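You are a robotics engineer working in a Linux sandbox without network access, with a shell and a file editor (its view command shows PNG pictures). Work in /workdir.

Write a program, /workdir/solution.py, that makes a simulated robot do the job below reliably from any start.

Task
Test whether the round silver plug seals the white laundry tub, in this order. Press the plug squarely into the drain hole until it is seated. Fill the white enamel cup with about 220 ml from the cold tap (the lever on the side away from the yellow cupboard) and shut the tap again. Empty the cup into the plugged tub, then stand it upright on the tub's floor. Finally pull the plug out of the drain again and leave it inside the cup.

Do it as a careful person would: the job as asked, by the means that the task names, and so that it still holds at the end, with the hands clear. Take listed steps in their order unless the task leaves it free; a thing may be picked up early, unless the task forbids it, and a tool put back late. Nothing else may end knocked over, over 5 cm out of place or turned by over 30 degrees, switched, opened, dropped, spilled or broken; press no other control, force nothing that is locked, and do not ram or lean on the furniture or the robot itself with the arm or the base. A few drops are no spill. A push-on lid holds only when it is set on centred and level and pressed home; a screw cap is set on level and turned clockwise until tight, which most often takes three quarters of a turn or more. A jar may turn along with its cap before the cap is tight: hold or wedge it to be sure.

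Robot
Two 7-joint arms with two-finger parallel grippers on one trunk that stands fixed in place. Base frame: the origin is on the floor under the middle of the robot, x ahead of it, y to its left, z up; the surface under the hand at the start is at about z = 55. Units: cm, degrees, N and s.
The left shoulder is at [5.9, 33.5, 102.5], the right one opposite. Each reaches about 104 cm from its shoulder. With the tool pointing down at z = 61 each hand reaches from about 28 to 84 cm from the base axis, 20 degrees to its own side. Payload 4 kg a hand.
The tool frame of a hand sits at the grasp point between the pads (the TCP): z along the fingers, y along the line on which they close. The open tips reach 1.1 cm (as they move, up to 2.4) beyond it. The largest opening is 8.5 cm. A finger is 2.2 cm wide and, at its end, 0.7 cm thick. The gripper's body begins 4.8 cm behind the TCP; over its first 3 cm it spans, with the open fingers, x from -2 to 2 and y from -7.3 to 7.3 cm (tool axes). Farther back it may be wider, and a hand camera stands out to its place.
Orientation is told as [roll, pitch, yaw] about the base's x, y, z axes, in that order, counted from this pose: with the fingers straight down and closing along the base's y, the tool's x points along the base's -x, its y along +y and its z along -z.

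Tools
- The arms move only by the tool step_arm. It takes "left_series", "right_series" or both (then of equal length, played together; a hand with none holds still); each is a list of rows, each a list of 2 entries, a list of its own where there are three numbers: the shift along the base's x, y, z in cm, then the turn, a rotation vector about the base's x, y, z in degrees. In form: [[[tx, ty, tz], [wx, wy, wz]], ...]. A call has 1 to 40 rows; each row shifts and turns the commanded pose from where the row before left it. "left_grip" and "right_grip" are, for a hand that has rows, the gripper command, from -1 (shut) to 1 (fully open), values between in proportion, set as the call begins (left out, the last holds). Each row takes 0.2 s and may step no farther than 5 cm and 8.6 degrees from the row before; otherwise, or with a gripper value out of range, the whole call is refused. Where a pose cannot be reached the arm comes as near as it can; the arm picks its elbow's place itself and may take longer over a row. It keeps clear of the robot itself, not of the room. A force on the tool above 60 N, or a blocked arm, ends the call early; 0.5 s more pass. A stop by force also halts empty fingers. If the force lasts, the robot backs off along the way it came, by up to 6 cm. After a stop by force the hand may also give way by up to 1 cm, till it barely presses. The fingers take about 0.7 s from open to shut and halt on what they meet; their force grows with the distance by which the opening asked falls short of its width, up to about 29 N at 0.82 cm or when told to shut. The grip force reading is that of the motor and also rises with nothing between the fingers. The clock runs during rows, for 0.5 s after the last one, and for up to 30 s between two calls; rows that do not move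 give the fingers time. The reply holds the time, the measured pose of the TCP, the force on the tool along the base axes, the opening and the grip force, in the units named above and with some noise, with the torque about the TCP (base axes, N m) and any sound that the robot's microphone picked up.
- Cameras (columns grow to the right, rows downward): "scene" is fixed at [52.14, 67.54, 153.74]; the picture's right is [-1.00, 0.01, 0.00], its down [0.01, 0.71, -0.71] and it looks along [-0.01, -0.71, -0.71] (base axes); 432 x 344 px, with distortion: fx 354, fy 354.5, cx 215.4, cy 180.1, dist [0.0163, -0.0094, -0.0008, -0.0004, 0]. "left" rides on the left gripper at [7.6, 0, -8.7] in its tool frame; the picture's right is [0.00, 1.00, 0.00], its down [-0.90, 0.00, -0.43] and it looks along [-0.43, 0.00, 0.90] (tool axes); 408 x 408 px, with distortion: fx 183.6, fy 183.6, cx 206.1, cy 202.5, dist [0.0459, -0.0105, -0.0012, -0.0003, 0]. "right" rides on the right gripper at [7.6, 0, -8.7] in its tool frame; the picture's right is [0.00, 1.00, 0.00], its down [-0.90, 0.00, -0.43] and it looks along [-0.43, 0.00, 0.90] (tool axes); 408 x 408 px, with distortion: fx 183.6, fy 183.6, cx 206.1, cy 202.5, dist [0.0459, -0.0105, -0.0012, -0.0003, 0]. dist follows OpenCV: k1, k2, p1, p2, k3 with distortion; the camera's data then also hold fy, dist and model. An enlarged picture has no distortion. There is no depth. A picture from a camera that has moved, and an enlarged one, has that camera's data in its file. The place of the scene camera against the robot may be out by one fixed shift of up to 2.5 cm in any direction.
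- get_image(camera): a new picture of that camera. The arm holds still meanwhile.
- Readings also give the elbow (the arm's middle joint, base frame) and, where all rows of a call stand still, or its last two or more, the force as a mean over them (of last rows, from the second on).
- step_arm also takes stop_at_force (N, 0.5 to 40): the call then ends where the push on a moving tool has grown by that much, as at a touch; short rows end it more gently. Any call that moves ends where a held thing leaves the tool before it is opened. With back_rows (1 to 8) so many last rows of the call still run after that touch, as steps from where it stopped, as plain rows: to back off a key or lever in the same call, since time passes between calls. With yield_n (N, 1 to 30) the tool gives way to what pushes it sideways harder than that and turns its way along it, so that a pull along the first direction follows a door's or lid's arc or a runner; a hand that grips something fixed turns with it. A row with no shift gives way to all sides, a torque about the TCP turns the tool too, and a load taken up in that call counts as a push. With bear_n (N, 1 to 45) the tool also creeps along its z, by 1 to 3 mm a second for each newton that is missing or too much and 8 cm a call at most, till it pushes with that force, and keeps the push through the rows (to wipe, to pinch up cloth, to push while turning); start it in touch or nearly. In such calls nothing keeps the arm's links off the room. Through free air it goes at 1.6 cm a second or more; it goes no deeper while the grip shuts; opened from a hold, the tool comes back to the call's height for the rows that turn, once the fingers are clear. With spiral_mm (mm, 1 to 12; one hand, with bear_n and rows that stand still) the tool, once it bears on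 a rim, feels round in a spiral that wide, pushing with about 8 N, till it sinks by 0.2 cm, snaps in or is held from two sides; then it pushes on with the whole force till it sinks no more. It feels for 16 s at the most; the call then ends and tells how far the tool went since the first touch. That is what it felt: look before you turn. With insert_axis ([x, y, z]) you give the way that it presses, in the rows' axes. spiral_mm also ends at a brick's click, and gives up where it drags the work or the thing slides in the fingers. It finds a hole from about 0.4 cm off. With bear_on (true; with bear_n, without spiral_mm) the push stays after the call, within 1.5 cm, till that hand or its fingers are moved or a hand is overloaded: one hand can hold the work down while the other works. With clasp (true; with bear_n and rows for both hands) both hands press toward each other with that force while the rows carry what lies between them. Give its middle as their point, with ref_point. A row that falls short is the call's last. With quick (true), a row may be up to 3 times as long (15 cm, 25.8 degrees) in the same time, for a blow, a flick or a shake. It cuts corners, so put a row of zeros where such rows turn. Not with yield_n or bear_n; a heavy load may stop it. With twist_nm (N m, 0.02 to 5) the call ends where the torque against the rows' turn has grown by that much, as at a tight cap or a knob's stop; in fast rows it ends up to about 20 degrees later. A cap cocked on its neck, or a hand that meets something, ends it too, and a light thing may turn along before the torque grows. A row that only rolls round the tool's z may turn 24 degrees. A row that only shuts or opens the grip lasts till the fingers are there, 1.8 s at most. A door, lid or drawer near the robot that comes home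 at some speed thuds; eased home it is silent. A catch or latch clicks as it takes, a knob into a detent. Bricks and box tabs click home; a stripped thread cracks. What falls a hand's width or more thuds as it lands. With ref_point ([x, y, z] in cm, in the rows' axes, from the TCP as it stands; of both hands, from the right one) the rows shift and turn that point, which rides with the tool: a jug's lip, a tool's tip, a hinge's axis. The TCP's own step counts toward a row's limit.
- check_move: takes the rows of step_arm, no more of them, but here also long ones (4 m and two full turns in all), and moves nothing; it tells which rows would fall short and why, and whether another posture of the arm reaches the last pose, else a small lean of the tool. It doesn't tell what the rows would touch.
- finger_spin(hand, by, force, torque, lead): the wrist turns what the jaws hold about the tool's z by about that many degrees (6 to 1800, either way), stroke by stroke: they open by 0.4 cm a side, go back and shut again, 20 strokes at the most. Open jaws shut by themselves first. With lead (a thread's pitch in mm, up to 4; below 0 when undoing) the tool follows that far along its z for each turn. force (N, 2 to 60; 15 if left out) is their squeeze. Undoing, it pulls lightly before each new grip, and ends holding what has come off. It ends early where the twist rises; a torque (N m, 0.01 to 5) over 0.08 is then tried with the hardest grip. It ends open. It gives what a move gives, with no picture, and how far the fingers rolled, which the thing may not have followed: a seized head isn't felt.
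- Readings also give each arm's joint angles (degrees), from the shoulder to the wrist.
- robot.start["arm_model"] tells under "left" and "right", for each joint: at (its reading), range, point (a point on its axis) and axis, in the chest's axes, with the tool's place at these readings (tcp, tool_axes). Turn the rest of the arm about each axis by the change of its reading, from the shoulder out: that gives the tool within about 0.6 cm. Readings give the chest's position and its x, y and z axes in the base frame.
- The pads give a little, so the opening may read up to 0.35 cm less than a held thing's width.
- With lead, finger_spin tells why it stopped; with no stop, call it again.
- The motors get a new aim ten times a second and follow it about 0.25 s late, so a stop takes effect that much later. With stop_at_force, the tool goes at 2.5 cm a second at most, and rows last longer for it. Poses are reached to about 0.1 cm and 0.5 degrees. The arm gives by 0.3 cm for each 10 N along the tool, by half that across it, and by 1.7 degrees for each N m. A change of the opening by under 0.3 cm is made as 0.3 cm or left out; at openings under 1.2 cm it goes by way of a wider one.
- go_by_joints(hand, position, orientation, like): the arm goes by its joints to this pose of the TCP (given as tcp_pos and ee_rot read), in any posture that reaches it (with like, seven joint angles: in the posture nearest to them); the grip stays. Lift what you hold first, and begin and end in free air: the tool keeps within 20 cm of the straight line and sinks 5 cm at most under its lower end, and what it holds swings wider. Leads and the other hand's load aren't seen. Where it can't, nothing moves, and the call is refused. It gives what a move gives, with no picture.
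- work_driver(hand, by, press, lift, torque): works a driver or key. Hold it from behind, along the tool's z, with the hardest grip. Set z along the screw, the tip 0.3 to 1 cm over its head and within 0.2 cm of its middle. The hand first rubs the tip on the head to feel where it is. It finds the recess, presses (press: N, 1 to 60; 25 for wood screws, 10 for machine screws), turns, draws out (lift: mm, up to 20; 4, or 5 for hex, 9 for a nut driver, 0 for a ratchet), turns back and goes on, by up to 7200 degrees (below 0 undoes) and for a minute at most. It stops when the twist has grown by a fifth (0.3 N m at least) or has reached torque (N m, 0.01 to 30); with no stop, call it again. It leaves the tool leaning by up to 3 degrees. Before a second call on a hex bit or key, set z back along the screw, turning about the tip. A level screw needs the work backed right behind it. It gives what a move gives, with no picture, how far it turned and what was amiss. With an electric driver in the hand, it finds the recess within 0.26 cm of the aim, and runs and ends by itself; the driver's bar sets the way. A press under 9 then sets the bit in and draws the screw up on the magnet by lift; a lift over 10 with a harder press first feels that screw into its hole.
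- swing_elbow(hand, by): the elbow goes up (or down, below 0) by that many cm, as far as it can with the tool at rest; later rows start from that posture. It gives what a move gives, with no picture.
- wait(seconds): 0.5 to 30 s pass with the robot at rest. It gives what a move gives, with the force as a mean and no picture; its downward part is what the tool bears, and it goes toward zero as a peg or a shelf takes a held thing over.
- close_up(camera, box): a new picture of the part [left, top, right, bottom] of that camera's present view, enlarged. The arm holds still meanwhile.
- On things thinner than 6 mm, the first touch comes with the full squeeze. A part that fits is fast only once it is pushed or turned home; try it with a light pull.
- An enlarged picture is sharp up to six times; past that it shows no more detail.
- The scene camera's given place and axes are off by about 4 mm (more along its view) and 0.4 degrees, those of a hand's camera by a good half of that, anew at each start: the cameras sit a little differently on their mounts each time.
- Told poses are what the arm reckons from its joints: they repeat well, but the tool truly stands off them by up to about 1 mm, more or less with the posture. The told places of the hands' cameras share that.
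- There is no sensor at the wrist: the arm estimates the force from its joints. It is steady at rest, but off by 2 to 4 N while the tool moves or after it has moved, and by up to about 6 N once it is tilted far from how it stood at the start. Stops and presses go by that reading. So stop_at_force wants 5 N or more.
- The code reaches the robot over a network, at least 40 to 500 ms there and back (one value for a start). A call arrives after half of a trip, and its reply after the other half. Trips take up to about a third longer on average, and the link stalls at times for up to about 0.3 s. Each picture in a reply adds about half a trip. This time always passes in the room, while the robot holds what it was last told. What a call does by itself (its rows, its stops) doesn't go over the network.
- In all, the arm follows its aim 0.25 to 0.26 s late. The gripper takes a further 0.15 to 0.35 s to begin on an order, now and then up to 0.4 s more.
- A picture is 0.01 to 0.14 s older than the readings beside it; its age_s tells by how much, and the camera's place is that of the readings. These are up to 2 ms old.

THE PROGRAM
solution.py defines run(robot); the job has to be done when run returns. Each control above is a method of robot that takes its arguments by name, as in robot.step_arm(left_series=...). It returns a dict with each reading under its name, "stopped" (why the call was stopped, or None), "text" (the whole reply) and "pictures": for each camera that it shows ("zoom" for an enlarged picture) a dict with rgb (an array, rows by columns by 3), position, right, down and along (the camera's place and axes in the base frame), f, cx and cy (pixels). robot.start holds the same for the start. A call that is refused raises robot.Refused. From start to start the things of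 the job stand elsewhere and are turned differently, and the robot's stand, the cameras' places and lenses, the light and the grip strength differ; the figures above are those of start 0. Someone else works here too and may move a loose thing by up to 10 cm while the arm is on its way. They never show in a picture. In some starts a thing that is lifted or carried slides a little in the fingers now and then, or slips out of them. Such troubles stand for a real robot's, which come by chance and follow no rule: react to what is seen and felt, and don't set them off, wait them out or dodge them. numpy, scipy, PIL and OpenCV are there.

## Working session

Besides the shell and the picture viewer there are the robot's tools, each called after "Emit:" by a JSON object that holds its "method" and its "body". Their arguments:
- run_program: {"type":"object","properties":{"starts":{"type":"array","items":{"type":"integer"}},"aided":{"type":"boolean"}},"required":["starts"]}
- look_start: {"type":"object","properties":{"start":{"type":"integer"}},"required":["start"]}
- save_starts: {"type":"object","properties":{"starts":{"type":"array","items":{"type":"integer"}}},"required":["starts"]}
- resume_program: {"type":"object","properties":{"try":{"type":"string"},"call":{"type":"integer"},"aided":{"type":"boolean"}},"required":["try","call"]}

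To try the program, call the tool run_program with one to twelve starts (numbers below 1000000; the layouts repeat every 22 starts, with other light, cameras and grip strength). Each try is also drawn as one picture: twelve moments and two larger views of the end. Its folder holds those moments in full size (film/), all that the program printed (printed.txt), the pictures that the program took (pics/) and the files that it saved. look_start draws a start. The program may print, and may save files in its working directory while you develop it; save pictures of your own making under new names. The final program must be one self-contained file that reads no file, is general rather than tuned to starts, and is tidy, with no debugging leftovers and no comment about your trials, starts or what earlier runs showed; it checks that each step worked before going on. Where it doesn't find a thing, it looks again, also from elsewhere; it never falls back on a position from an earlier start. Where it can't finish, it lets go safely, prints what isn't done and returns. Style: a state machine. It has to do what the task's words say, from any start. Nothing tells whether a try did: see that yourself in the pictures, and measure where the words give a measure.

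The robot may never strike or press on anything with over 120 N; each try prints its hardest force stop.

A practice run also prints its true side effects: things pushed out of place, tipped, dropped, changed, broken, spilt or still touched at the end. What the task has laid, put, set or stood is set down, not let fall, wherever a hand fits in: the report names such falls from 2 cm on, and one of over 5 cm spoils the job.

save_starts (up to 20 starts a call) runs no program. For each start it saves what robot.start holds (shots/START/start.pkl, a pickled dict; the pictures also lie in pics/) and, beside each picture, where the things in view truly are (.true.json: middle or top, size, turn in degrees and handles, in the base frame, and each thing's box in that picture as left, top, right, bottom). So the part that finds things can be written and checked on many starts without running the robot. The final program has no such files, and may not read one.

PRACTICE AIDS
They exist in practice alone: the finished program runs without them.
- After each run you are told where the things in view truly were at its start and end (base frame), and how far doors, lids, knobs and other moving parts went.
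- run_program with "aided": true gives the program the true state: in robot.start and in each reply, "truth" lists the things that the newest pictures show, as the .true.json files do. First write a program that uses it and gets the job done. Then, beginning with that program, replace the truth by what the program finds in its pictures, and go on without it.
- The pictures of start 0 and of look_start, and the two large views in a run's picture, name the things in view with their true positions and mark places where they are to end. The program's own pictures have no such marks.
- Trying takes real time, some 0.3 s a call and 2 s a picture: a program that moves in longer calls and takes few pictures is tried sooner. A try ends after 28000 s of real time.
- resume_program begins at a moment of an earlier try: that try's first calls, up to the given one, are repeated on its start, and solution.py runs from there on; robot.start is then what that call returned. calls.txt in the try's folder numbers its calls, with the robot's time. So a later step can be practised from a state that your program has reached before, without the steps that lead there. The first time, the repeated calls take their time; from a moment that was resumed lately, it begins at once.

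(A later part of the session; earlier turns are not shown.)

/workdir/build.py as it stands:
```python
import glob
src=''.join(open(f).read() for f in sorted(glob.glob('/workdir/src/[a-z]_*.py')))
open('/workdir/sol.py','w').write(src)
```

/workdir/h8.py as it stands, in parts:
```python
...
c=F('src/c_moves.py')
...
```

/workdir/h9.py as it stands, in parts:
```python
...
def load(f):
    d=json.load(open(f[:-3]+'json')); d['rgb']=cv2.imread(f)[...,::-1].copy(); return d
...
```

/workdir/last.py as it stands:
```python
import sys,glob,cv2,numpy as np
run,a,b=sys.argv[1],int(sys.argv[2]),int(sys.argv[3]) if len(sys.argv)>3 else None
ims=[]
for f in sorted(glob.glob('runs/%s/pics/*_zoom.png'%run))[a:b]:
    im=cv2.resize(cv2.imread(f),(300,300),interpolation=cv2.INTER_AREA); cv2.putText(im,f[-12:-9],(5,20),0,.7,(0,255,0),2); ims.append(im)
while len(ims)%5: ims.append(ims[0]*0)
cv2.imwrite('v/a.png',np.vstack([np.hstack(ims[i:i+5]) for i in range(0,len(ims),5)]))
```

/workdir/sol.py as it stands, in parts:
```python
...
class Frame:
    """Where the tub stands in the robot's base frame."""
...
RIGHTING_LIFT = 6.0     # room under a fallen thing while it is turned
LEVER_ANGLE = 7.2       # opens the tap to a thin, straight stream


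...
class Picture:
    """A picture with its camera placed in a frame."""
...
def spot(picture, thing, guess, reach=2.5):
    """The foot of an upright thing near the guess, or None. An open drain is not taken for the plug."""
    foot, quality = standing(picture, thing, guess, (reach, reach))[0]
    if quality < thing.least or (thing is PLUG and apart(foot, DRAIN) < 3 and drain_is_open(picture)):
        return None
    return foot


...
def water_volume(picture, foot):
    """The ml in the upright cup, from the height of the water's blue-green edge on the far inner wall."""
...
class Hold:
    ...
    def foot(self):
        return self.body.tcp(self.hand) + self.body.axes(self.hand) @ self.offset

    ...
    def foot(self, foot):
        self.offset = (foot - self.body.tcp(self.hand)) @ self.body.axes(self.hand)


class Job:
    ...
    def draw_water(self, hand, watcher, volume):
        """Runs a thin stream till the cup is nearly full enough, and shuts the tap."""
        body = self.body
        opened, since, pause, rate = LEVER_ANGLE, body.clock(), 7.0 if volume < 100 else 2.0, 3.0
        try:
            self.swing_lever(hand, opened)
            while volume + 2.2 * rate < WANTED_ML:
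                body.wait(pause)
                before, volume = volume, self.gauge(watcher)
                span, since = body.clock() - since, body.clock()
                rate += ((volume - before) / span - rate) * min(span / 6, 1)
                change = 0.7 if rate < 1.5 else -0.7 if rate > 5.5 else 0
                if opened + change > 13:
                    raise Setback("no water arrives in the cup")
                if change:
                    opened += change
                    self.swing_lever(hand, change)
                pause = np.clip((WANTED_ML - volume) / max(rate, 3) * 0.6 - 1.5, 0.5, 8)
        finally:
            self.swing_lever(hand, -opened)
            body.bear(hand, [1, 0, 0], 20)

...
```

View /workdir/v/a1.png

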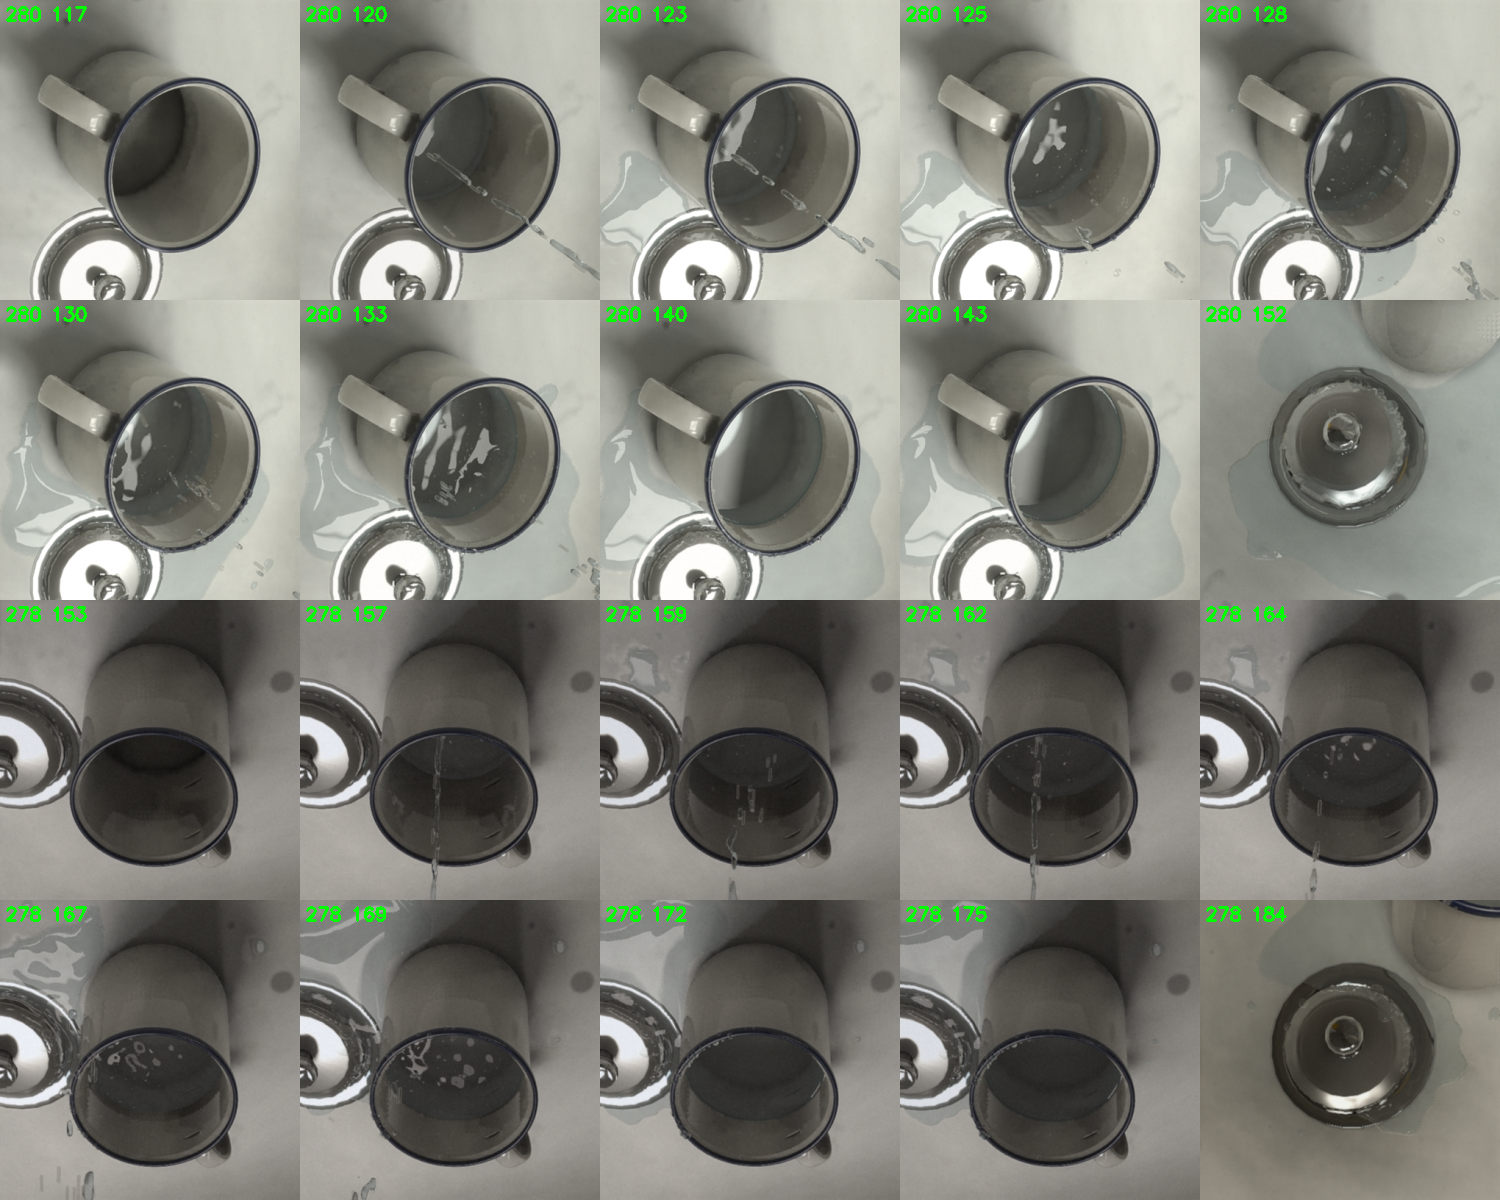

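View /workdir/v/a2.png

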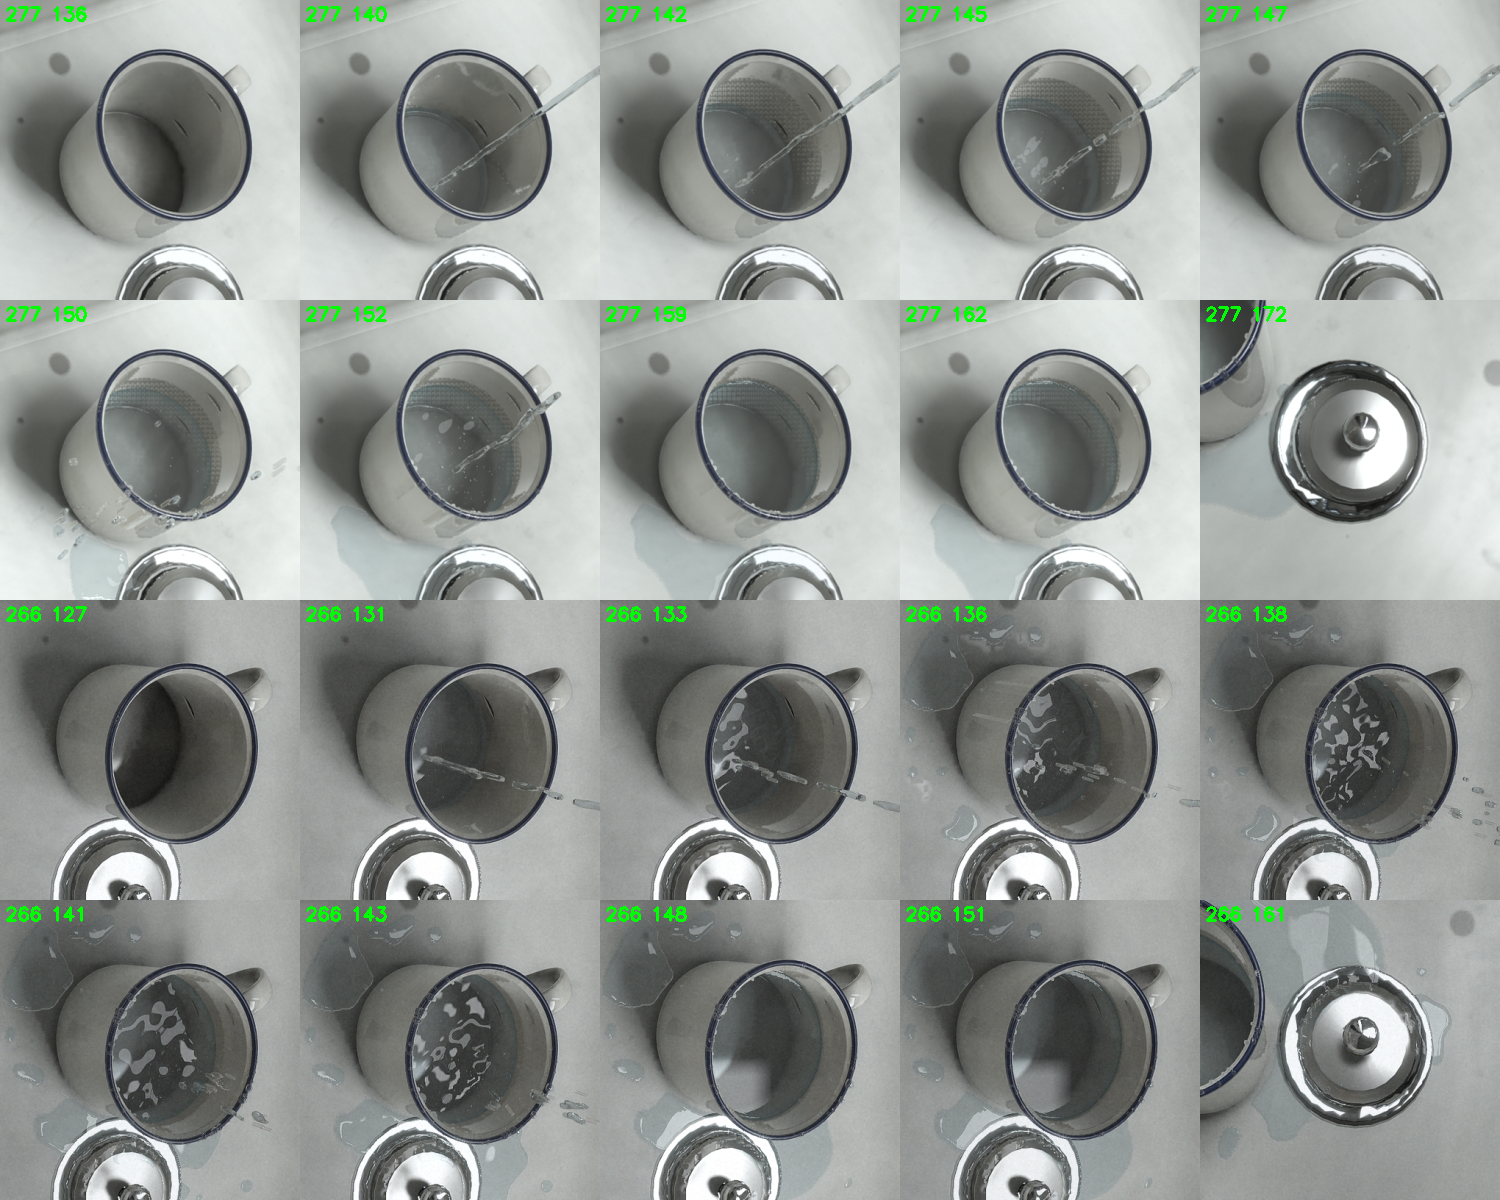

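```bash
cd /workdir && cat > h15.py <<'E'
import glob, json, cv2, numpy as np, solution as S, sys
A=(64.6,-6.2,45)
T={243:(A,8.2),260:((61.3,0,0),7.9),261:(A,8.5),262:((56.3,-5,0),8.1),263:((55,41.3,90),6.6),264:((51.3,0,0),10.2),265:(A,8.7),266:((64.6,.9,45),9.7),267:((56.3,-5,0),8.5),268:(A,9.2),269:((51.3,0,0),7.3),270:(A,9.7),
271:((68.1,-2.6,45),7.3),272:(A,8.2),273:(A,8.0),274:((71.6,-6.2,45),7.7),275:(A,7.6),276:(A,7.6),277:((61.3,0,0),9.1),278:(A,10.1),279:(A,8.2),280:(A,9.6),281:(A,8.6),282:((61.3,0,0),8.8)}
tiles=[]
for s,(t,ang) in sorted(T.items(),key=lambda kv:kv[1][1]):
    run=glob.glob(f'runs/05[56]_start{s}')[0]
    fs=sorted(glob.glob(f'{run}/pics/*_zoom.png'))
    calls=[l.split() for l in open(run+'/calls.txt')]
    times=[float(c[1]) for c in calls if c[3]=='close_up']
    ds=[json.load(open(f[:-4]+'.json')) for f in fs]
    pos=np.array([d['position'] for d in ds])
    same=np.r_[False,np.linalg.norm(np.diff(pos,axis=0),axis=1)<0.15]
    r=np.zeros(len(fs),int)
    for i in range(1,len(fs)): r[i]=(r[i-1]+1)*same[i]
    i=r.argmax(); out=[]; foot=None
    for j in range(i-r[i],i+1):
        d=dict(ds[j]); im=cv2.imread(fs[j]); d['rgb']=im[...,::-1]
        p=S.Picture(d,S.Frame(*t))
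        if foot is None: foot=S.spot(p,S.CUP,S.FILL_SPOT)
        out.append((times[j],S.water_volume(p,foot)))
    o=np.array(out); rate=np.diff(o[:,1])/np.diff(o[:,0])
    print(s,ang,'cup',np.round(foot[:2],1),'t %.0f'%(o[-1,0]-o[0,0]),'ml',o[1:,1].round().astype(int).tolist(),'rate',rate[1:-2].round(1).tolist())
    for j in (i-2,i+1):
        im=cv2.resize(cv2.imread(fs[j]),(200,200),interpolation=cv2.INTER_AREA); cv2.putText(im,f'{s} {ang}',(5,20),0,.6,(0,255,0),2); tiles.append(im)
cv2.imwrite('v/a.png',np.vstack([np.hstack(tiles[i:i+8]) for i in range(0,48,8)]))
E
python3 h15.py
```

```text
263 6.6 cup [ 9.  -0.7] t 115 ml [0, 0, 0, 44, 64, 86, 105, 130, 152, 176, 199, 208, 213, 218, 225, 223] rate [0.0, 0.0, 4.4, 2.2, 2.4, 2.2, 2.7, 2.4, 2.7, 2.7, 2.5, 2.6, 3.1]
269 7.3 cup [9.1 0.2] t 89 ml [0, 22, 51, 81, 113, 145, 174, 206, 216, 223, 223] rate [2.1, 3.0, 3.0, 3.3, 3.3, 3.0, 3.4, 3.5]
271 7.3 cup [8.8 0.3] t 87 ml [0, 17, 42, 69, 98, 127, 157, 186, 206, 213, 221, 221] rate [1.8, 2.7, 3.0, 3.2, 3.2, 3.3, 3.2, 3.3, 3.2]
275 7.6 cup [ 8.7 -0. ] t 86 ml [0, 27, 54, 81, 110, 142, 174, 199, 211, 216, 223, 225] rate [2.7, 2.8, 2.9, 3.1, 3.4, 3.3, 3.5, 3.7, 2.5]
276 7.6 cup [ 8.8 -0.2] t 89 ml [0, 22, 49, 78, 110, 142, 174, 206, 216, 225, 225] rate [2.1, 2.8, 3.0, 3.3, 3.3, 3.3, 3.7, 3.0]
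274 7.7 cup [9.7 0.3] t 80 ml [0, 29, 56, 88, 120, 154, 189, 208, 216, 223, 225] rate [3.0, 2.9, 3.4, 3.4, 3.7, 3.6, 4.0, 3.2]
260 7.9 cup [ 8.9 -0.5] t 81 ml [0, 22, 51, 83, 115, 147, 181, 203, 211, 221, 228, 228] rate [2.3, 3.2, 3.5, 3.5, 3.5, 3.7, 3.7, 2.9, 5.8]
273 8.0 cup [9.7 0.1] t 75 ml [0, 17, 44, 76, 105, 140, 174, 199, 208, 216, 216] rate [1.9, 3.1, 3.7, 3.4, 3.9, 3.9, 3.7, 4.1]
262 8.1 cup [9.2 0.6] t 75 ml [0, 22, 49, 81, 113, 147, 181, 201, 211, 216, 221, 221] rate [2.5, 3.1, 3.6, 3.7, 3.9, 3.9, 3.8, 4.5, 4.1]
243 8.2 cup [ 9.2 -0.8] t 75 ml [0, 27, 51, 83, 115, 150, 184, 203, 211, 216, 223, 223] rate [3.0, 2.8, 3.6, 3.6, 3.9, 3.9, 3.9, 4.1, 3.8]
272 8.2 cup [8.5 0.2] t 74 ml [0, 25, 56, 91, 125, 159, 194, 211, 216, 223, 223] rate [2.6, 3.5, 3.8, 3.8, 3.8, 4.0, 4.2, 3.3]
279 8.2 cup [9.9 0. ] t 73 ml [0, 27, 56, 86, 118, 154, 186, 206, 211, 216, 223, 223] rate [3.0, 3.4, 3.4, 3.7, 4.2, 3.7, 4.5, 2.9, 4.1]
261 8.5 cup [ 8.8 -0.5] t 68 ml [0, 27, 61, 96, 130, 169, 196, 208, 216, 216] rate [3.0, 3.9, 3.9, 3.9, 4.5, 4.1, 4.4]
267 8.5 cup [9.1 0.1] t 67 ml [0, 25, 59, 93, 130, 167, 191, 208, 218, 218] rate [2.8, 3.9, 3.9, 4.2, 4.2, 4.1, 4.4]
281 8.6 cup [9.6 0. ] t 69 ml [0, 27, 61, 96, 132, 172, 196, 208, 213, 218, 218] rate [3.0, 3.9, 3.9, 4.1, 4.4, 4.2, 4.2, 3.5]
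265 8.7 cup [9.2 0.2] t 65 ml [0, 34, 69, 103, 142, 181, 199, 211, 218, 218] rate [3.9, 4.0, 3.9, 4.5, 4.5, 3.7, 4.2]
282 8.8 cup [10.1  0.1] t 66 ml [0, 27, 61, 98, 135, 176, 194, 208, 213, 218, 218] rate [3.1, 3.9, 4.2, 4.2, 4.8, 3.7, 5.9, 4.1]
277 9.1 cup [ 9.5 -0.4] t 69 ml [0, 25, 61, 98, 140, 176, 199, 208, 216, 223, 223] rate [2.7, 4.1, 4.1, 4.7, 4.1, 4.0, 3.4, 4.9]
268 9.2 cup [9.1 0.4] t 69 ml [0, 34, 76, 123, 174, 196, 213, 221, 221] rate [3.2, 4.2, 4.6, 5.1, 3.7, 3.8]
280 9.6 cup [ 9.3 -0.1] t 73 ml [0, 29, 61, 98, 127, 157, 191, 199, 213, 216, 216] rate [3.3, 3.7, 4.1, 3.3, 3.3, 3.9, 2.5, 4.1]
266 9.7 cup [ 9.  -0.1] t 72 ml [0, 29, 71, 115, 159, 199, 211, 221, 233, 233] rate [2.8, 4.3, 4.5, 4.5, 4.7, 3.3, 3.9]
270 9.7 cup [ 9.4 -0.1] t 68 ml [0, 32, 69, 110, 142, 176, 191, 213, 221, 221] rate [3.6, 4.2, 4.8, 3.7, 3.9, 2.5, 4.0]
278 10.1 cup [9.4 0.8] t 64 ml [0, 34, 71, 110, 157, 179, 211, 216, 218] rate [3.7, 4.1, 4.4, 5.2, 3.3, 4.6]
264 10.2 cup [9.  0.1] t 69 ml [0, 32, 76, 110, 147, 181, 203, 216, 223, 223] rate [3.4, 4.9, 3.7, 4.0, 3.8, 3.9, 5.8]
```

View /workdir/v/a.png

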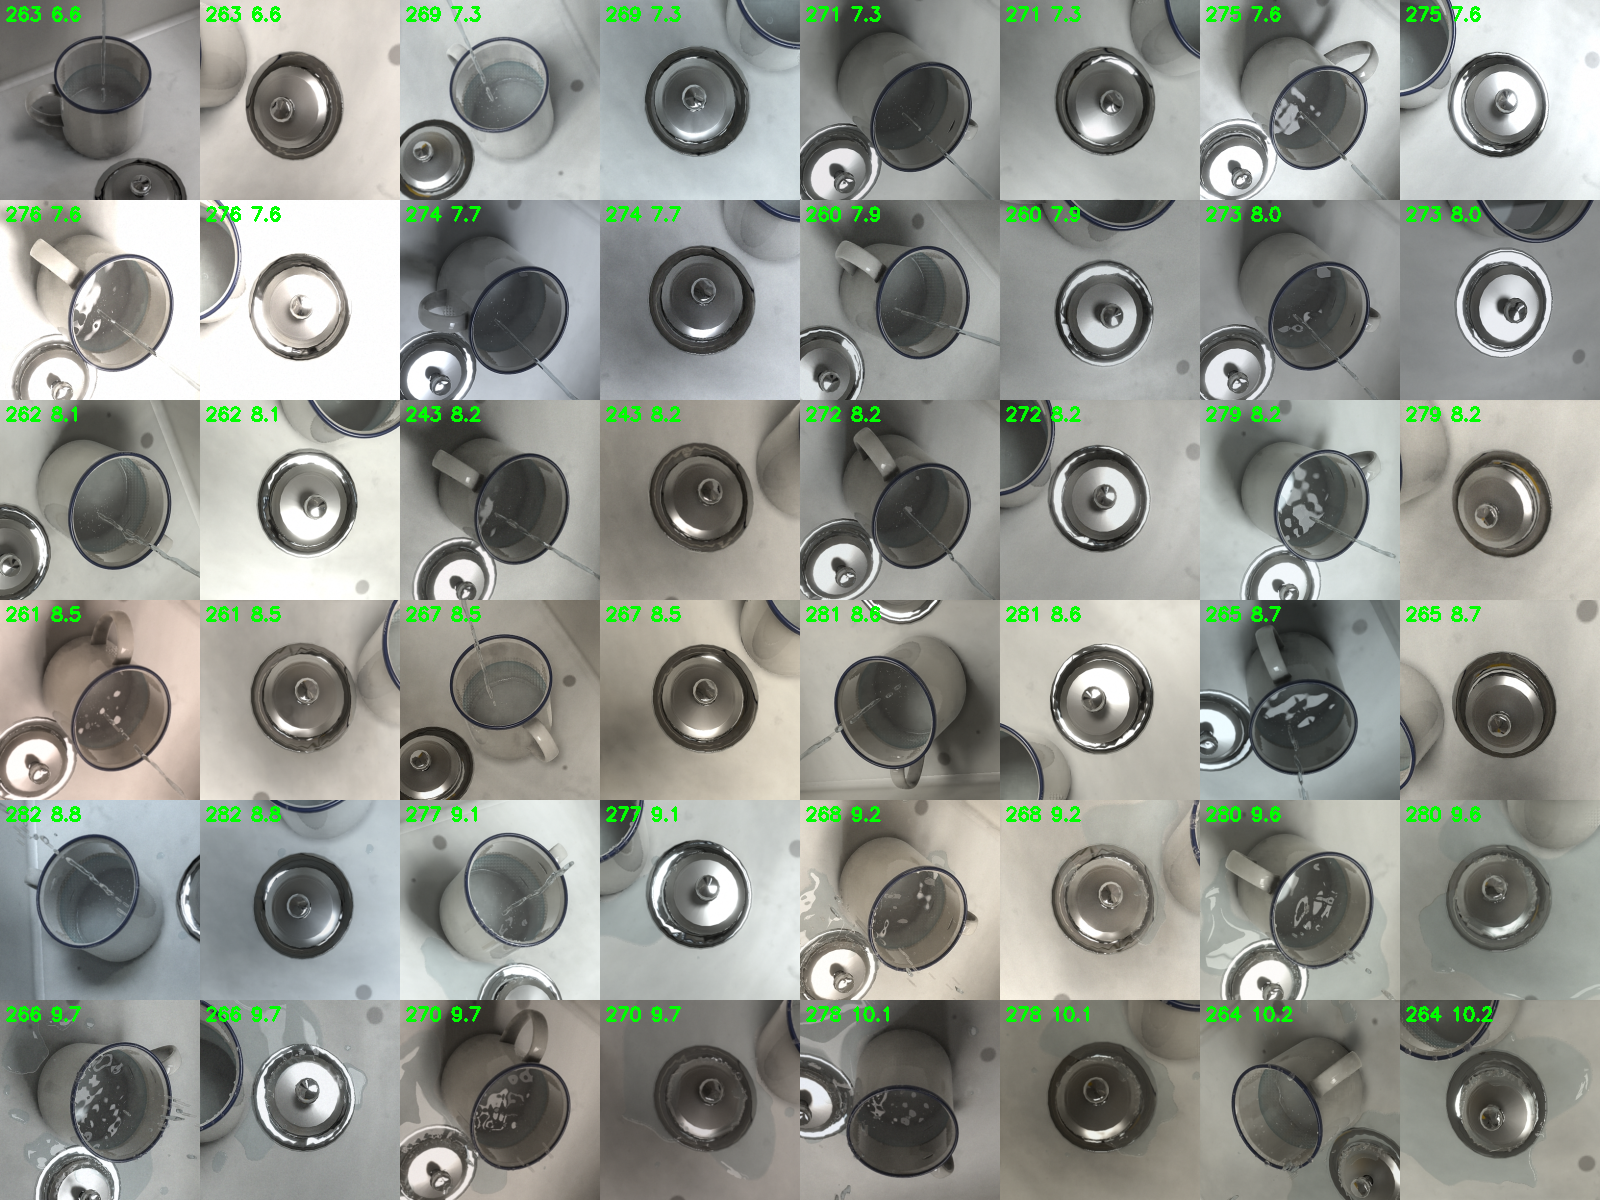

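```bash
cd /workdir && python3 - <<'E'
import glob
def sub(a,b):
    hits=[f for f in glob.glob('src/*.py') if a in open(f).read()]
    assert len(hits)==1,(a,hits)
    t=open(hits[0]).read(); assert t.count(a)==1
    open(hits[0],'w').write(t.replace(a,b))
sub("LEVER_ANGLE = 7.2       # opens the tap to a thin, straight stream\n",
    "LEVER_ANGLE = 6.0       # opens the tap to a thin stream\nFLOW = (1.5, 3.4)       # ml/s; a stronger stream breaks up and misses the cup\n")
sub("change = 0.7 if rate < 1.5 else -0.7 if rate > 5.5 else 0","change = 0.7 if rate < FLOW[0] else -0.7 if rate > FLOW[1] else 0")
E
python3 build.py && awk 'length>120' sol.py; diff solution_v9.py sol.py; python3 -c "import sol" && cp sol.py solution.py && cp sol.py solution_v10.py
```

```text
624c624,625
< LEVER_ANGLE = 7.2       # opens the tap to a thin, straight stream
---
> LEVER_ANGLE = 6.0       # opens the tap to a thin stream
> FLOW = (1.5, 3.4)       # ml/s; a stronger stream breaks up and misses the cup
1454c1455
<                 change = 0.7 if rate < 1.5 else -0.7 if rate > 5.5 else 0
---
>                 change = 0.7 if rate < FLOW[0] else -0.7 if rate > FLOW[1] else 0
```

Emit:
{"method": "run_program", "body": {"starts": [283,284,285,286,287,288,289,290,291,292,293,294]}}

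```text
start 283: the program ran to its end; ended at 423 s after 176 calls; force stops 0; side effects: none; picture: runs/057_start283/film.png
truly, at the start (base frame, cm): plug middle [72.7, 23.1, 87.3], turned -40.0 degrees; laundry tub plug hole top [64.6, -6.2, 55.0], turned -45.0 degrees; mixing cup middle [65.2, -22.6, 59.0], turned -22.0 degrees; laundry tub middle [66.8, -3.9, 43.0], turned -45.0 degrees; laundry tub inside top [62.4, -8.3, 55.0], turned -45.0 degrees
truly, at the end (base frame, cm): plug middle [55.0, 1.4, 56.7], turned -40.0 degrees; laundry tub plug hole top [64.6, -6.2, 55.0], turned -45.0 degrees; mixing cup middle [55.9, 2.6, 59.0], turned 55.0 degrees; laundry tub middle [66.8, -3.9, 43.0], turned -45.0 degrees; laundry tub inside top [62.4, -8.3, 55.0], turned -45.0 degrees
truly, parts that move: tap spout turns from 0 (shut) to 60 (open) degrees: 0 at the start, 0 to 0 on the way, 0 at the end; hot tap turns from 0 (shut) to 85 (open) degrees: 0 at the start, 0 to 0 on the way, 0 at the end; cold tap turns from 0 (shut) to 85 (open) degrees: -0 at the start, -0 to 7.5 on the way, 0 at the end
The cup holds about 223 ml.
Done: the plug lies in the cup, which stands upright in the tub.

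start 284: the program ran to its end; ended at 406 s after 178 calls; force stops 0; side effects: none; picture: runs/057_start284/film.png
truly, at the start (base frame, cm): plug middle [84.9, 2.3, 87.3], turned -66.0 degrees; laundry tub plug hole top [56.3, -5.0, 55.0], turned -90.0 degrees; mixing cup middle [52.4, -16.3, 59.0], turned 146.0 degrees; laundry tub middle [59.4, -5.0, 43.0], turned -90.0 degrees; laundry tub inside top [53.3, -5.0, 55.0], turned -90.0 degrees; tap spout middle [75.7, -5.0, 113.0], turned to 0.0 degrees (shut 0.0, open 60.0)
truly, at the end (base frame, cm): plug middle [56.2, -17.8, 56.7], turned -88.0 degrees; laundry tub plug hole top [56.3, -5.0, 55.0], turned -90.0 degrees; mixing cup middle [57.0, -16.5, 59.0], turned 54.0 degrees; laundry tub middle [59.4, -5.0, 43.0], turned -90.0 degrees; laundry tub inside top [53.3, -5.0, 55.0], turned -90.0 degrees
truly, parts that move: tap spout turns from 0 (shut) to 60 (open) degrees: 0 at the start, 0 to 0 on the way, 0 at the end; cold tap turns from 0 (shut) to 85 (open) degrees: -0 at the start, -0 to 8.1 on the way, 0 at the end; hot tap turns from 0 (shut) to 85 (open) degrees: 0 at the start, 0 to 0 on the way, 0 at the end
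Setback in place_plug: the plug is not where it was.
The cup holds about 221 ml.
Done: the plug lies in the cup, which stands upright in the tub.

start 285: the program ran to its end; ended at 469 s after 190 calls; force stops 0; side effects: none; picture: runs/057_start285/film.png
truly, at the start (base frame, cm): plug middle [37.6, 65.5, 87.3], turned -99.0 degrees; laundry tub plug hole top [55.0, 41.3, 55.0], turned 0.0 degrees; mixing cup middle [46.9, 38.6, 59.0], turned -76.0 degrees; laundry tub middle [55.0, 44.4, 43.0], turned 0.0 degrees; laundry tub inside top [55.0, 38.3, 55.0], turned 0.0 degrees; tap spout middle [55.0, 60.7, 113.0], turned to 0.0 degrees (shut 0.0, open 60.0); hot tap middle [48.7, 68.5, 93.1], turned to 0.0 degrees (shut 0.0, open 85.0)
truly, at the end (base frame, cm): plug middle [69.4, 42.3, 56.7], turned -93.0 degrees; laundry tub plug hole top [55.0, 41.3, 55.0], turned 0.0 degrees; mixing cup middle [68.2, 43.1, 59.0], turned 146.0 degrees; laundry tub middle [55.0, 44.4, 43.0], turned 0.0 degrees; laundry tub inside top [55.0, 38.3, 55.0], turned 0.0 degrees; tap spout middle [55.0, 60.7, 113.0], turned to 0.0 degrees (shut 0.0, open 60.0)
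truly, parts that move: tap spout turns from 0 (shut) to 60 (open) degrees: 0 at the start, 0 to 0 on the way, 0 at the end; hot tap turns from 0 (shut) to 85 (open) degrees: 0 at the start, 0 to 0 on the way, 0 at the end; cold tap turns from 0 (shut) to 85 (open) degrees: -0 at the start, -0 to 6.7 on the way, 0 at the end
The cup holds about 223 ml.
Done: the plug lies in the cup, which stands upright in the tub.

start 286: the program ran to its end; ended at 407 s after 169 calls; force stops 0; side effects: none; picture: runs/057_start286/film.png
truly, at the start (base frame, cm): plug middle [77.6, 10.1, 87.3], turned -138.0 degrees; laundry tub plug hole top [51.3, 0.0, 55.0], turned -90.0 degrees; mixing cup middle [58.4, -11.0, 59.0], turned -158.0 degrees; laundry tub middle [54.4, 0.0, 43.0], turned -90.0 degrees; laundry tub inside top [48.3, 0.0, 55.0], turned -90.0 degrees; tap spout middle [70.7, 0.0, 113.0], turned to 0.0 degrees (shut 0.0, open 60.0)
truly, at the end (base frame, cm): plug middle [48.3, -13.6, 56.7], turned -121.0 degrees; laundry tub plug hole top [51.3, 0.0, 55.0], turned -90.0 degrees; mixing cup middle [47.9, -15.0, 59.0], turned -105.0 degrees; laundry tub middle [54.4, 0.0, 43.0], turned -90.0 degrees; laundry tub inside top [48.3, 0.0, 55.0], turned -90.0 degrees
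truly, parts that move: tap spout turns from 0 (shut) to 60 (open) degrees: 0 at the start, 0 to 0 on the way, 0 at the end; cold tap turns from 0 (shut) to 85 (open) degrees: -0 at the start, -0 to 7.4 on the way, 0.1 at the end; hot tap turns from 0 (shut) to 85 (open) degrees: 0 at the start, 0 to 0 on the way, 0 at the end
The cup holds about 223 ml.
Done: the plug lies in the cup, which stands upright in the tub.

start 287: the program ran to its end; ended at 499 s after 184 calls; force stops 0; side effects: none; picture: runs/057_start287/film.png
truly, at the start (base frame, cm): plug middle [69.1, 25.5, 87.3], turned -122.0 degrees; laundry tub plug hole top [64.6, -6.2, 55.0], turned -45.0 degrees; mixing cup middle [76.8, -11.7, 59.0], turned 117.0 degrees; laundry tub middle [66.8, -3.9, 43.0], turned -45.0 degrees; laundry tub inside top [62.4, -8.3, 55.0], turned -45.0 degrees
truly, at the end (base frame, cm): plug middle [51.4, -3.5, 56.7], turned -143.0 degrees; laundry tub plug hole top [64.6, -6.2, 55.0], turned -45.0 degrees; mixing cup middle [49.9, -3.2, 59.0], turned 170.0 degrees; laundry tub middle [66.8, -3.9, 43.0], turned -45.0 degrees; laundry tub inside top [62.4, -8.3, 55.0], turned -45.0 degrees
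truly, parts that move: tap spout turns from 0 (shut) to 60 (open) degrees: 0 at the start, 0 to 0 on the way, 0 at the end; hot tap turns from 0 (shut) to 85 (open) degrees: 0 at the start, 0 to 0 on the way, 0 at the end; cold tap turns from 0 (shut) to 85 (open) degrees: -0 at the start, -0 to 7.6 on the way, 0.1 at the end
The cup holds about 223 ml.
Setback in stow_plug: the right hand did not get through: stopped in row 9 (right hand): the held thing left the tool; the commanded pose is now the measured one.
Done: the plug lies in the cup, which stands upright in the tub.

start 288: the program ran to its end; ended at 531 s after 239 calls; force stops 0; side effects: none; picture: runs/057_start288/film.png
truly, at the start (base frame, cm): plug middle [70.1, 35.1, 87.3], turned -165.0 degrees; laundry tub plug hole top [64.6, 0.9, 55.0], turned -45.0 degrees; mixing cup middle [63.5, 9.5, 59.0], turned 30.0 degrees; laundry tub middle [66.8, 3.1, 43.0], turned -45.0 degrees; laundry tub inside top [62.4, -1.2, 55.0], turned -45.0 degrees; tap spout middle [78.3, 14.6, 113.0], turned to 0.0 degrees (shut 0.0, open 60.0); hot tap middle [79.3, 24.7, 93.1], turned to 0.0 degrees (shut 0.0, open 85.0)
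truly, at the end (base frame, cm): plug middle [53.2, 6.9, 56.7], turned -161.0 degrees; laundry tub plug hole top [64.6, 0.9, 55.0], turned -45.0 degrees; mixing cup middle [53.0, 8.2, 59.0], turned 99.0 degrees; laundry tub middle [66.8, 3.1, 43.0], turned -45.0 degrees; laundry tub inside top [62.4, -1.2, 55.0], turned -45.0 degrees
truly, parts that move: tap spout turns from 0 (shut) to 60 (open) degrees: 0 at the start, 0 to 0 on the way, 0 at the end; hot tap turns from 0 (shut) to 85 (open) degrees: 0 at the start, 0 to 0 on the way, 0 at the end; cold tap turns from 0 (shut) to 85 (open) degrees: -0 at the start, -0 to 7.3 on the way, 0 at the end
The cup holds about 221 ml.
Done: the plug lies in the cup, which stands upright in the tub.

start 289: the program ran to its end; ended at 431 s after 184 calls; force stops 0; side effects: none; picture: runs/057_start289/film.png
truly, at the start (base frame, cm): plug middle [80.2, 12.9, 87.3], turned -152.0 degrees; laundry tub plug hole top [56.3, -5.0, 55.0], turned -90.0 degrees; mixing cup middle [68.0, -5.6, 59.0], turned -77.0 degrees; laundry tub middle [59.4, -5.0, 43.0], turned -90.0 degrees; laundry tub inside top [53.3, -5.0, 55.0], turned -90.0 degrees; tap spout middle [75.7, -5.0, 113.0], turned to 0.0 degrees (shut 0.0, open 60.0)
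truly, at the end (base frame, cm): plug middle [51.1, -19.0, 56.7], turned -133.0 degrees; laundry tub plug hole top [56.3, -5.0, 55.0], turned -90.0 degrees; mixing cup middle [49.9, -19.6, 59.0], turned -153.0 degrees; laundry tub middle [59.4, -5.0, 43.0], turned -90.0 degrees; laundry tub inside top [53.3, -5.0, 55.0], turned -90.0 degrees
truly, parts that move: tap spout turns from 0 (shut) to 60 (open) degrees: 0 at the start, 0 to 0 on the way, 0 at the end; cold tap turns from 0 (shut) to 85 (open) degrees: -0 at the start, -0 to 6.7 on the way, 0 at the end; hot tap turns from 0 (shut) to 85 (open) degrees: 0 at the start, 0 to 0 on the way, 0 at the end
The cup holds about 221 ml.
Setback in empty_cup: the cup is not where it was.
Done: the plug lies in the cup, which stands upright in the tub.

start 290: the program ran to its end; ended at 476 s after 191 calls; force stops 0; side effects: none; picture: runs/057_start290/film.png
truly, at the start (base frame, cm): plug middle [70.7, 23.3, 87.3], turned 75.0 degrees; laundry tub plug hole top [64.6, -6.2, 55.0], turned -45.0 degrees; mixing cup middle [74.1, -14.2, 59.0], turned -84.0 degrees; laundry tub middle [66.8, -3.9, 43.0], turned -45.0 degrees; laundry tub inside top [62.4, -8.3, 55.0], turned -45.0 degrees
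truly, at the end (base frame, cm): plug middle [59.4, -20.6, 56.7], turned 87.0 degrees; laundry tub plug hole top [64.6, -6.2, 55.0], turned -45.0 degrees; mixing cup middle [58.8, -21.8, 59.0], turned -112.0 degrees; laundry tub middle [66.8, -3.9, 43.0], turned -45.0 degrees; laundry tub inside top [62.4, -8.3, 55.0], turned -45.0 degrees
truly, parts that move: tap spout turns from 0 (shut) to 60 (open) degrees: 0 at the start, 0 to 0 on the way, 0 at the end; cold tap turns from 0 (shut) to 85 (open) degrees: -0 at the start, -0 to 7.4 on the way, 0.1 at the end; hot tap turns from 0 (shut) to 85 (open) degrees: 0 at the start, 0 to 0 on the way, 0 at the end
The cup holds about 221 ml.
Done: the plug lies in the cup, which stands upright in the tub.

start 291: the program ran to its end; ended at 935 s after 418 calls; force stops 0; side effects: none; picture: runs/057_start291/film.png
truly, at the start (base frame, cm): plug middle [80.4, 16.3, 87.3], turned 75.0 degrees; laundry tub plug hole top [51.3, 0.0, 55.0], turned -90.0 degrees; mixing cup middle [33.3, -17.9, 59.0], turned 81.0 degrees; laundry tub middle [54.4, 0.0, 43.0], turned -90.0 degrees; laundry tub inside top [48.3, 0.0, 55.0], turned -90.0 degrees; tap spout middle [70.7, 0.0, 113.0], turned to 0.0 degrees (shut 0.0, open 60.0)
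truly, at the end (base frame, cm): plug middle [37.7, 6.3, 56.7], turned 67.0 degrees; laundry tub plug hole top [51.3, 0.0, 55.0], turned -90.0 degrees; mixing cup middle [36.2, 6.0, 59.0], turned -166.0 degrees; laundry tub middle [54.4, 0.0, 43.0], turned -90.0 degrees; laundry tub inside top [48.3, 0.0, 55.0], turned -90.0 degrees
truly, parts that move: tap spout turns from 0 (shut) to 60 (open) degrees: 0 at the start, 0 to 0 on the way, 0 at the end; cold tap turns from 0 (shut) to 85 (open) degrees: -0 at the start, -0 to 7.1 on the way, 0 at the end; hot tap turns from 0 (shut) to 85 (open) degrees: 0 at the start, 0 to 0 on the way, 0 at the end
Setback in place_plug: the fingers missed the plug.
Setback in press_plug: the plug is not seated.
The cup holds about 223 ml.
Setback in stow_plug: the cup is not where it was.
Setback in stow_plug: the cup is not where it was.
Setback in stow_plug: the cup is not where it was.
Setback in stow_plug: the cup is not where it was.
Setback in stow_plug: the cup is not where it was.
Setback in stow_plug: the cup is not where it was.
Setback in stow_plug: the cup is not where it was.
Done: the plug lies in the cup, which stands upright in the tub.

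start 292: the program ran to its end; ended at 406 s after 170 calls; force stops 0; side effects: none; picture: runs/057_start292/film.png
truly, at the start (base frame, cm): plug middle [78.0, 19.0, 87.3], turned 169.0 degrees; laundry tub plug hole top [64.6, -6.2, 55.0], turned -45.0 degrees; mixing cup middle [49.5, -14.1, 59.0], turned 145.0 degrees; laundry tub middle [66.8, -3.9, 43.0], turned -45.0 degrees; laundry tub inside top [62.4, -8.3, 55.0], turned -45.0 degrees
truly, at the end (base frame, cm): plug middle [51.0, -5.3, 56.7], turned 130.0 degrees; laundry tub plug hole top [64.6, -6.2, 55.0], turned -45.0 degrees; mixing cup middle [49.7, -4.6, 59.0], turned 154.0 degrees; laundry tub middle [66.8, -3.9, 43.0], turned -45.0 degrees; laundry tub inside top [62.4, -8.3, 55.0], turned -45.0 degrees
truly, parts that move: tap spout turns from 0 (shut) to 60 (open) degrees: 0 at the start, 0 to 0 on the way, 0 at the end; cold tap turns from 0 (shut) to 85 (open) degrees: -0 at the start, -0 to 7 on the way, 0 at the end; hot tap turns from 0 (shut) to 85 (open) degrees: 0 at the start, 0 to 0 on the way, -0 at the end
The cup holds about 228 ml.
Done: the plug lies in the cup, which stands upright in the tub.

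start 293: the program ran to its end; ended at 414 s after 179 calls; force stops 0; side effects: none; picture: runs/057_start293/film.png
truly, at the start (base frame, cm): plug middle [80.5, 26.3, 87.3], turned 21.0 degrees; laundry tub plug hole top [68.1, -2.6, 55.0], turned -45.0 degrees; mixing cup middle [71.1, -23.9, 59.0], turned -162.0 degrees; laundry tub middle [70.3, -0.4, 43.0], turned -45.0 degrees; laundry tub inside top [66.0, -4.7, 55.0], turned -45.0 degrees
truly, at the end (base frame, cm): plug middle [60.8, -12.9, 56.7], turned 45.0 degrees; laundry tub plug hole top [68.1, -2.6, 55.0], turned -45.0 degrees; mixing cup middle [60.8, -14.5, 59.0], turned -85.0 degrees; laundry tub middle [70.3, -0.4, 43.0], turned -45.0 degrees; laundry tub inside top [66.0, -4.7, 55.0], turned -45.0 degrees
truly, parts that move: tap spout turns from 0 (shut) to 60 (open) degrees: 0 at the start, 0 to 0 on the way, 0 at the end; cold tap turns from 0 (shut) to 85 (open) degrees: -0 at the start, -0 to 7.1 on the way, 0.1 at the end; hot tap turns from 0 (shut) to 85 (open) degrees: 0 at the start, 0 to 0 on the way, 0 at the end
The cup holds about 223 ml.
Done: the plug lies in the cup, which stands upright in the tub.

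start 294: the program ran to its end; ended at 429 s after 171 calls; force stops 0; side effects: none; picture: runs/057_start294/film.png
truly, at the start (base frame, cm): plug middle [73.5, 22.8, 87.3], turned -33.0 degrees; laundry tub plug hole top [64.6, -6.2, 55.0], turned -45.0 degrees; mixing cup middle [64.6, -16.8, 59.0], turned 39.0 degrees; laundry tub middle [66.8, -3.9, 43.0], turned -45.0 degrees; laundry tub inside top [62.4, -8.3, 55.0], turned -45.0 degrees
truly, at the end (base frame, cm): plug middle [67.4, -22.1, 56.7], turned -32.0 degrees; laundry tub plug hole top [64.6, -6.2, 55.0], turned -45.0 degrees; mixing cup middle [68.9, -21.5, 59.0], turned 17.0 degrees; laundry tub middle [66.8, -3.9, 43.0], turned -45.0 degrees; laundry tub inside top [62.4, -8.3, 55.0], turned -45.0 degrees
truly, parts that move: hot tap turns from 0 (shut) to 85 (open) degrees: 0 at the start, 0 to 0 on the way, 0 at the end; tap spout turns from 0 (shut) to 60 (open) degrees: 0 at the start, 0 to 0 on the way, 0 at the end; cold tap turns from 0 (shut) to 85 (open) degrees: -0 at the start, -0 to 8.1 on the way, 0.1 at the end
The cup holds about 216 ml.
Done: the plug lies in the cup, which stands upright in the tub.
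```

```bash
cd /workdir && ls runs/057_start291/pics/*_zoom.png | wc -l && python3 last.py 057_start291 -55 -30 && cp v/a.png v/a1.png && python3 last.py 057_start291 -30 200 && cp v/a.png v/a2.png && python3 last.py 057_start291 4 24 && cp v/a.png v/a3.png
```

```text
93
```

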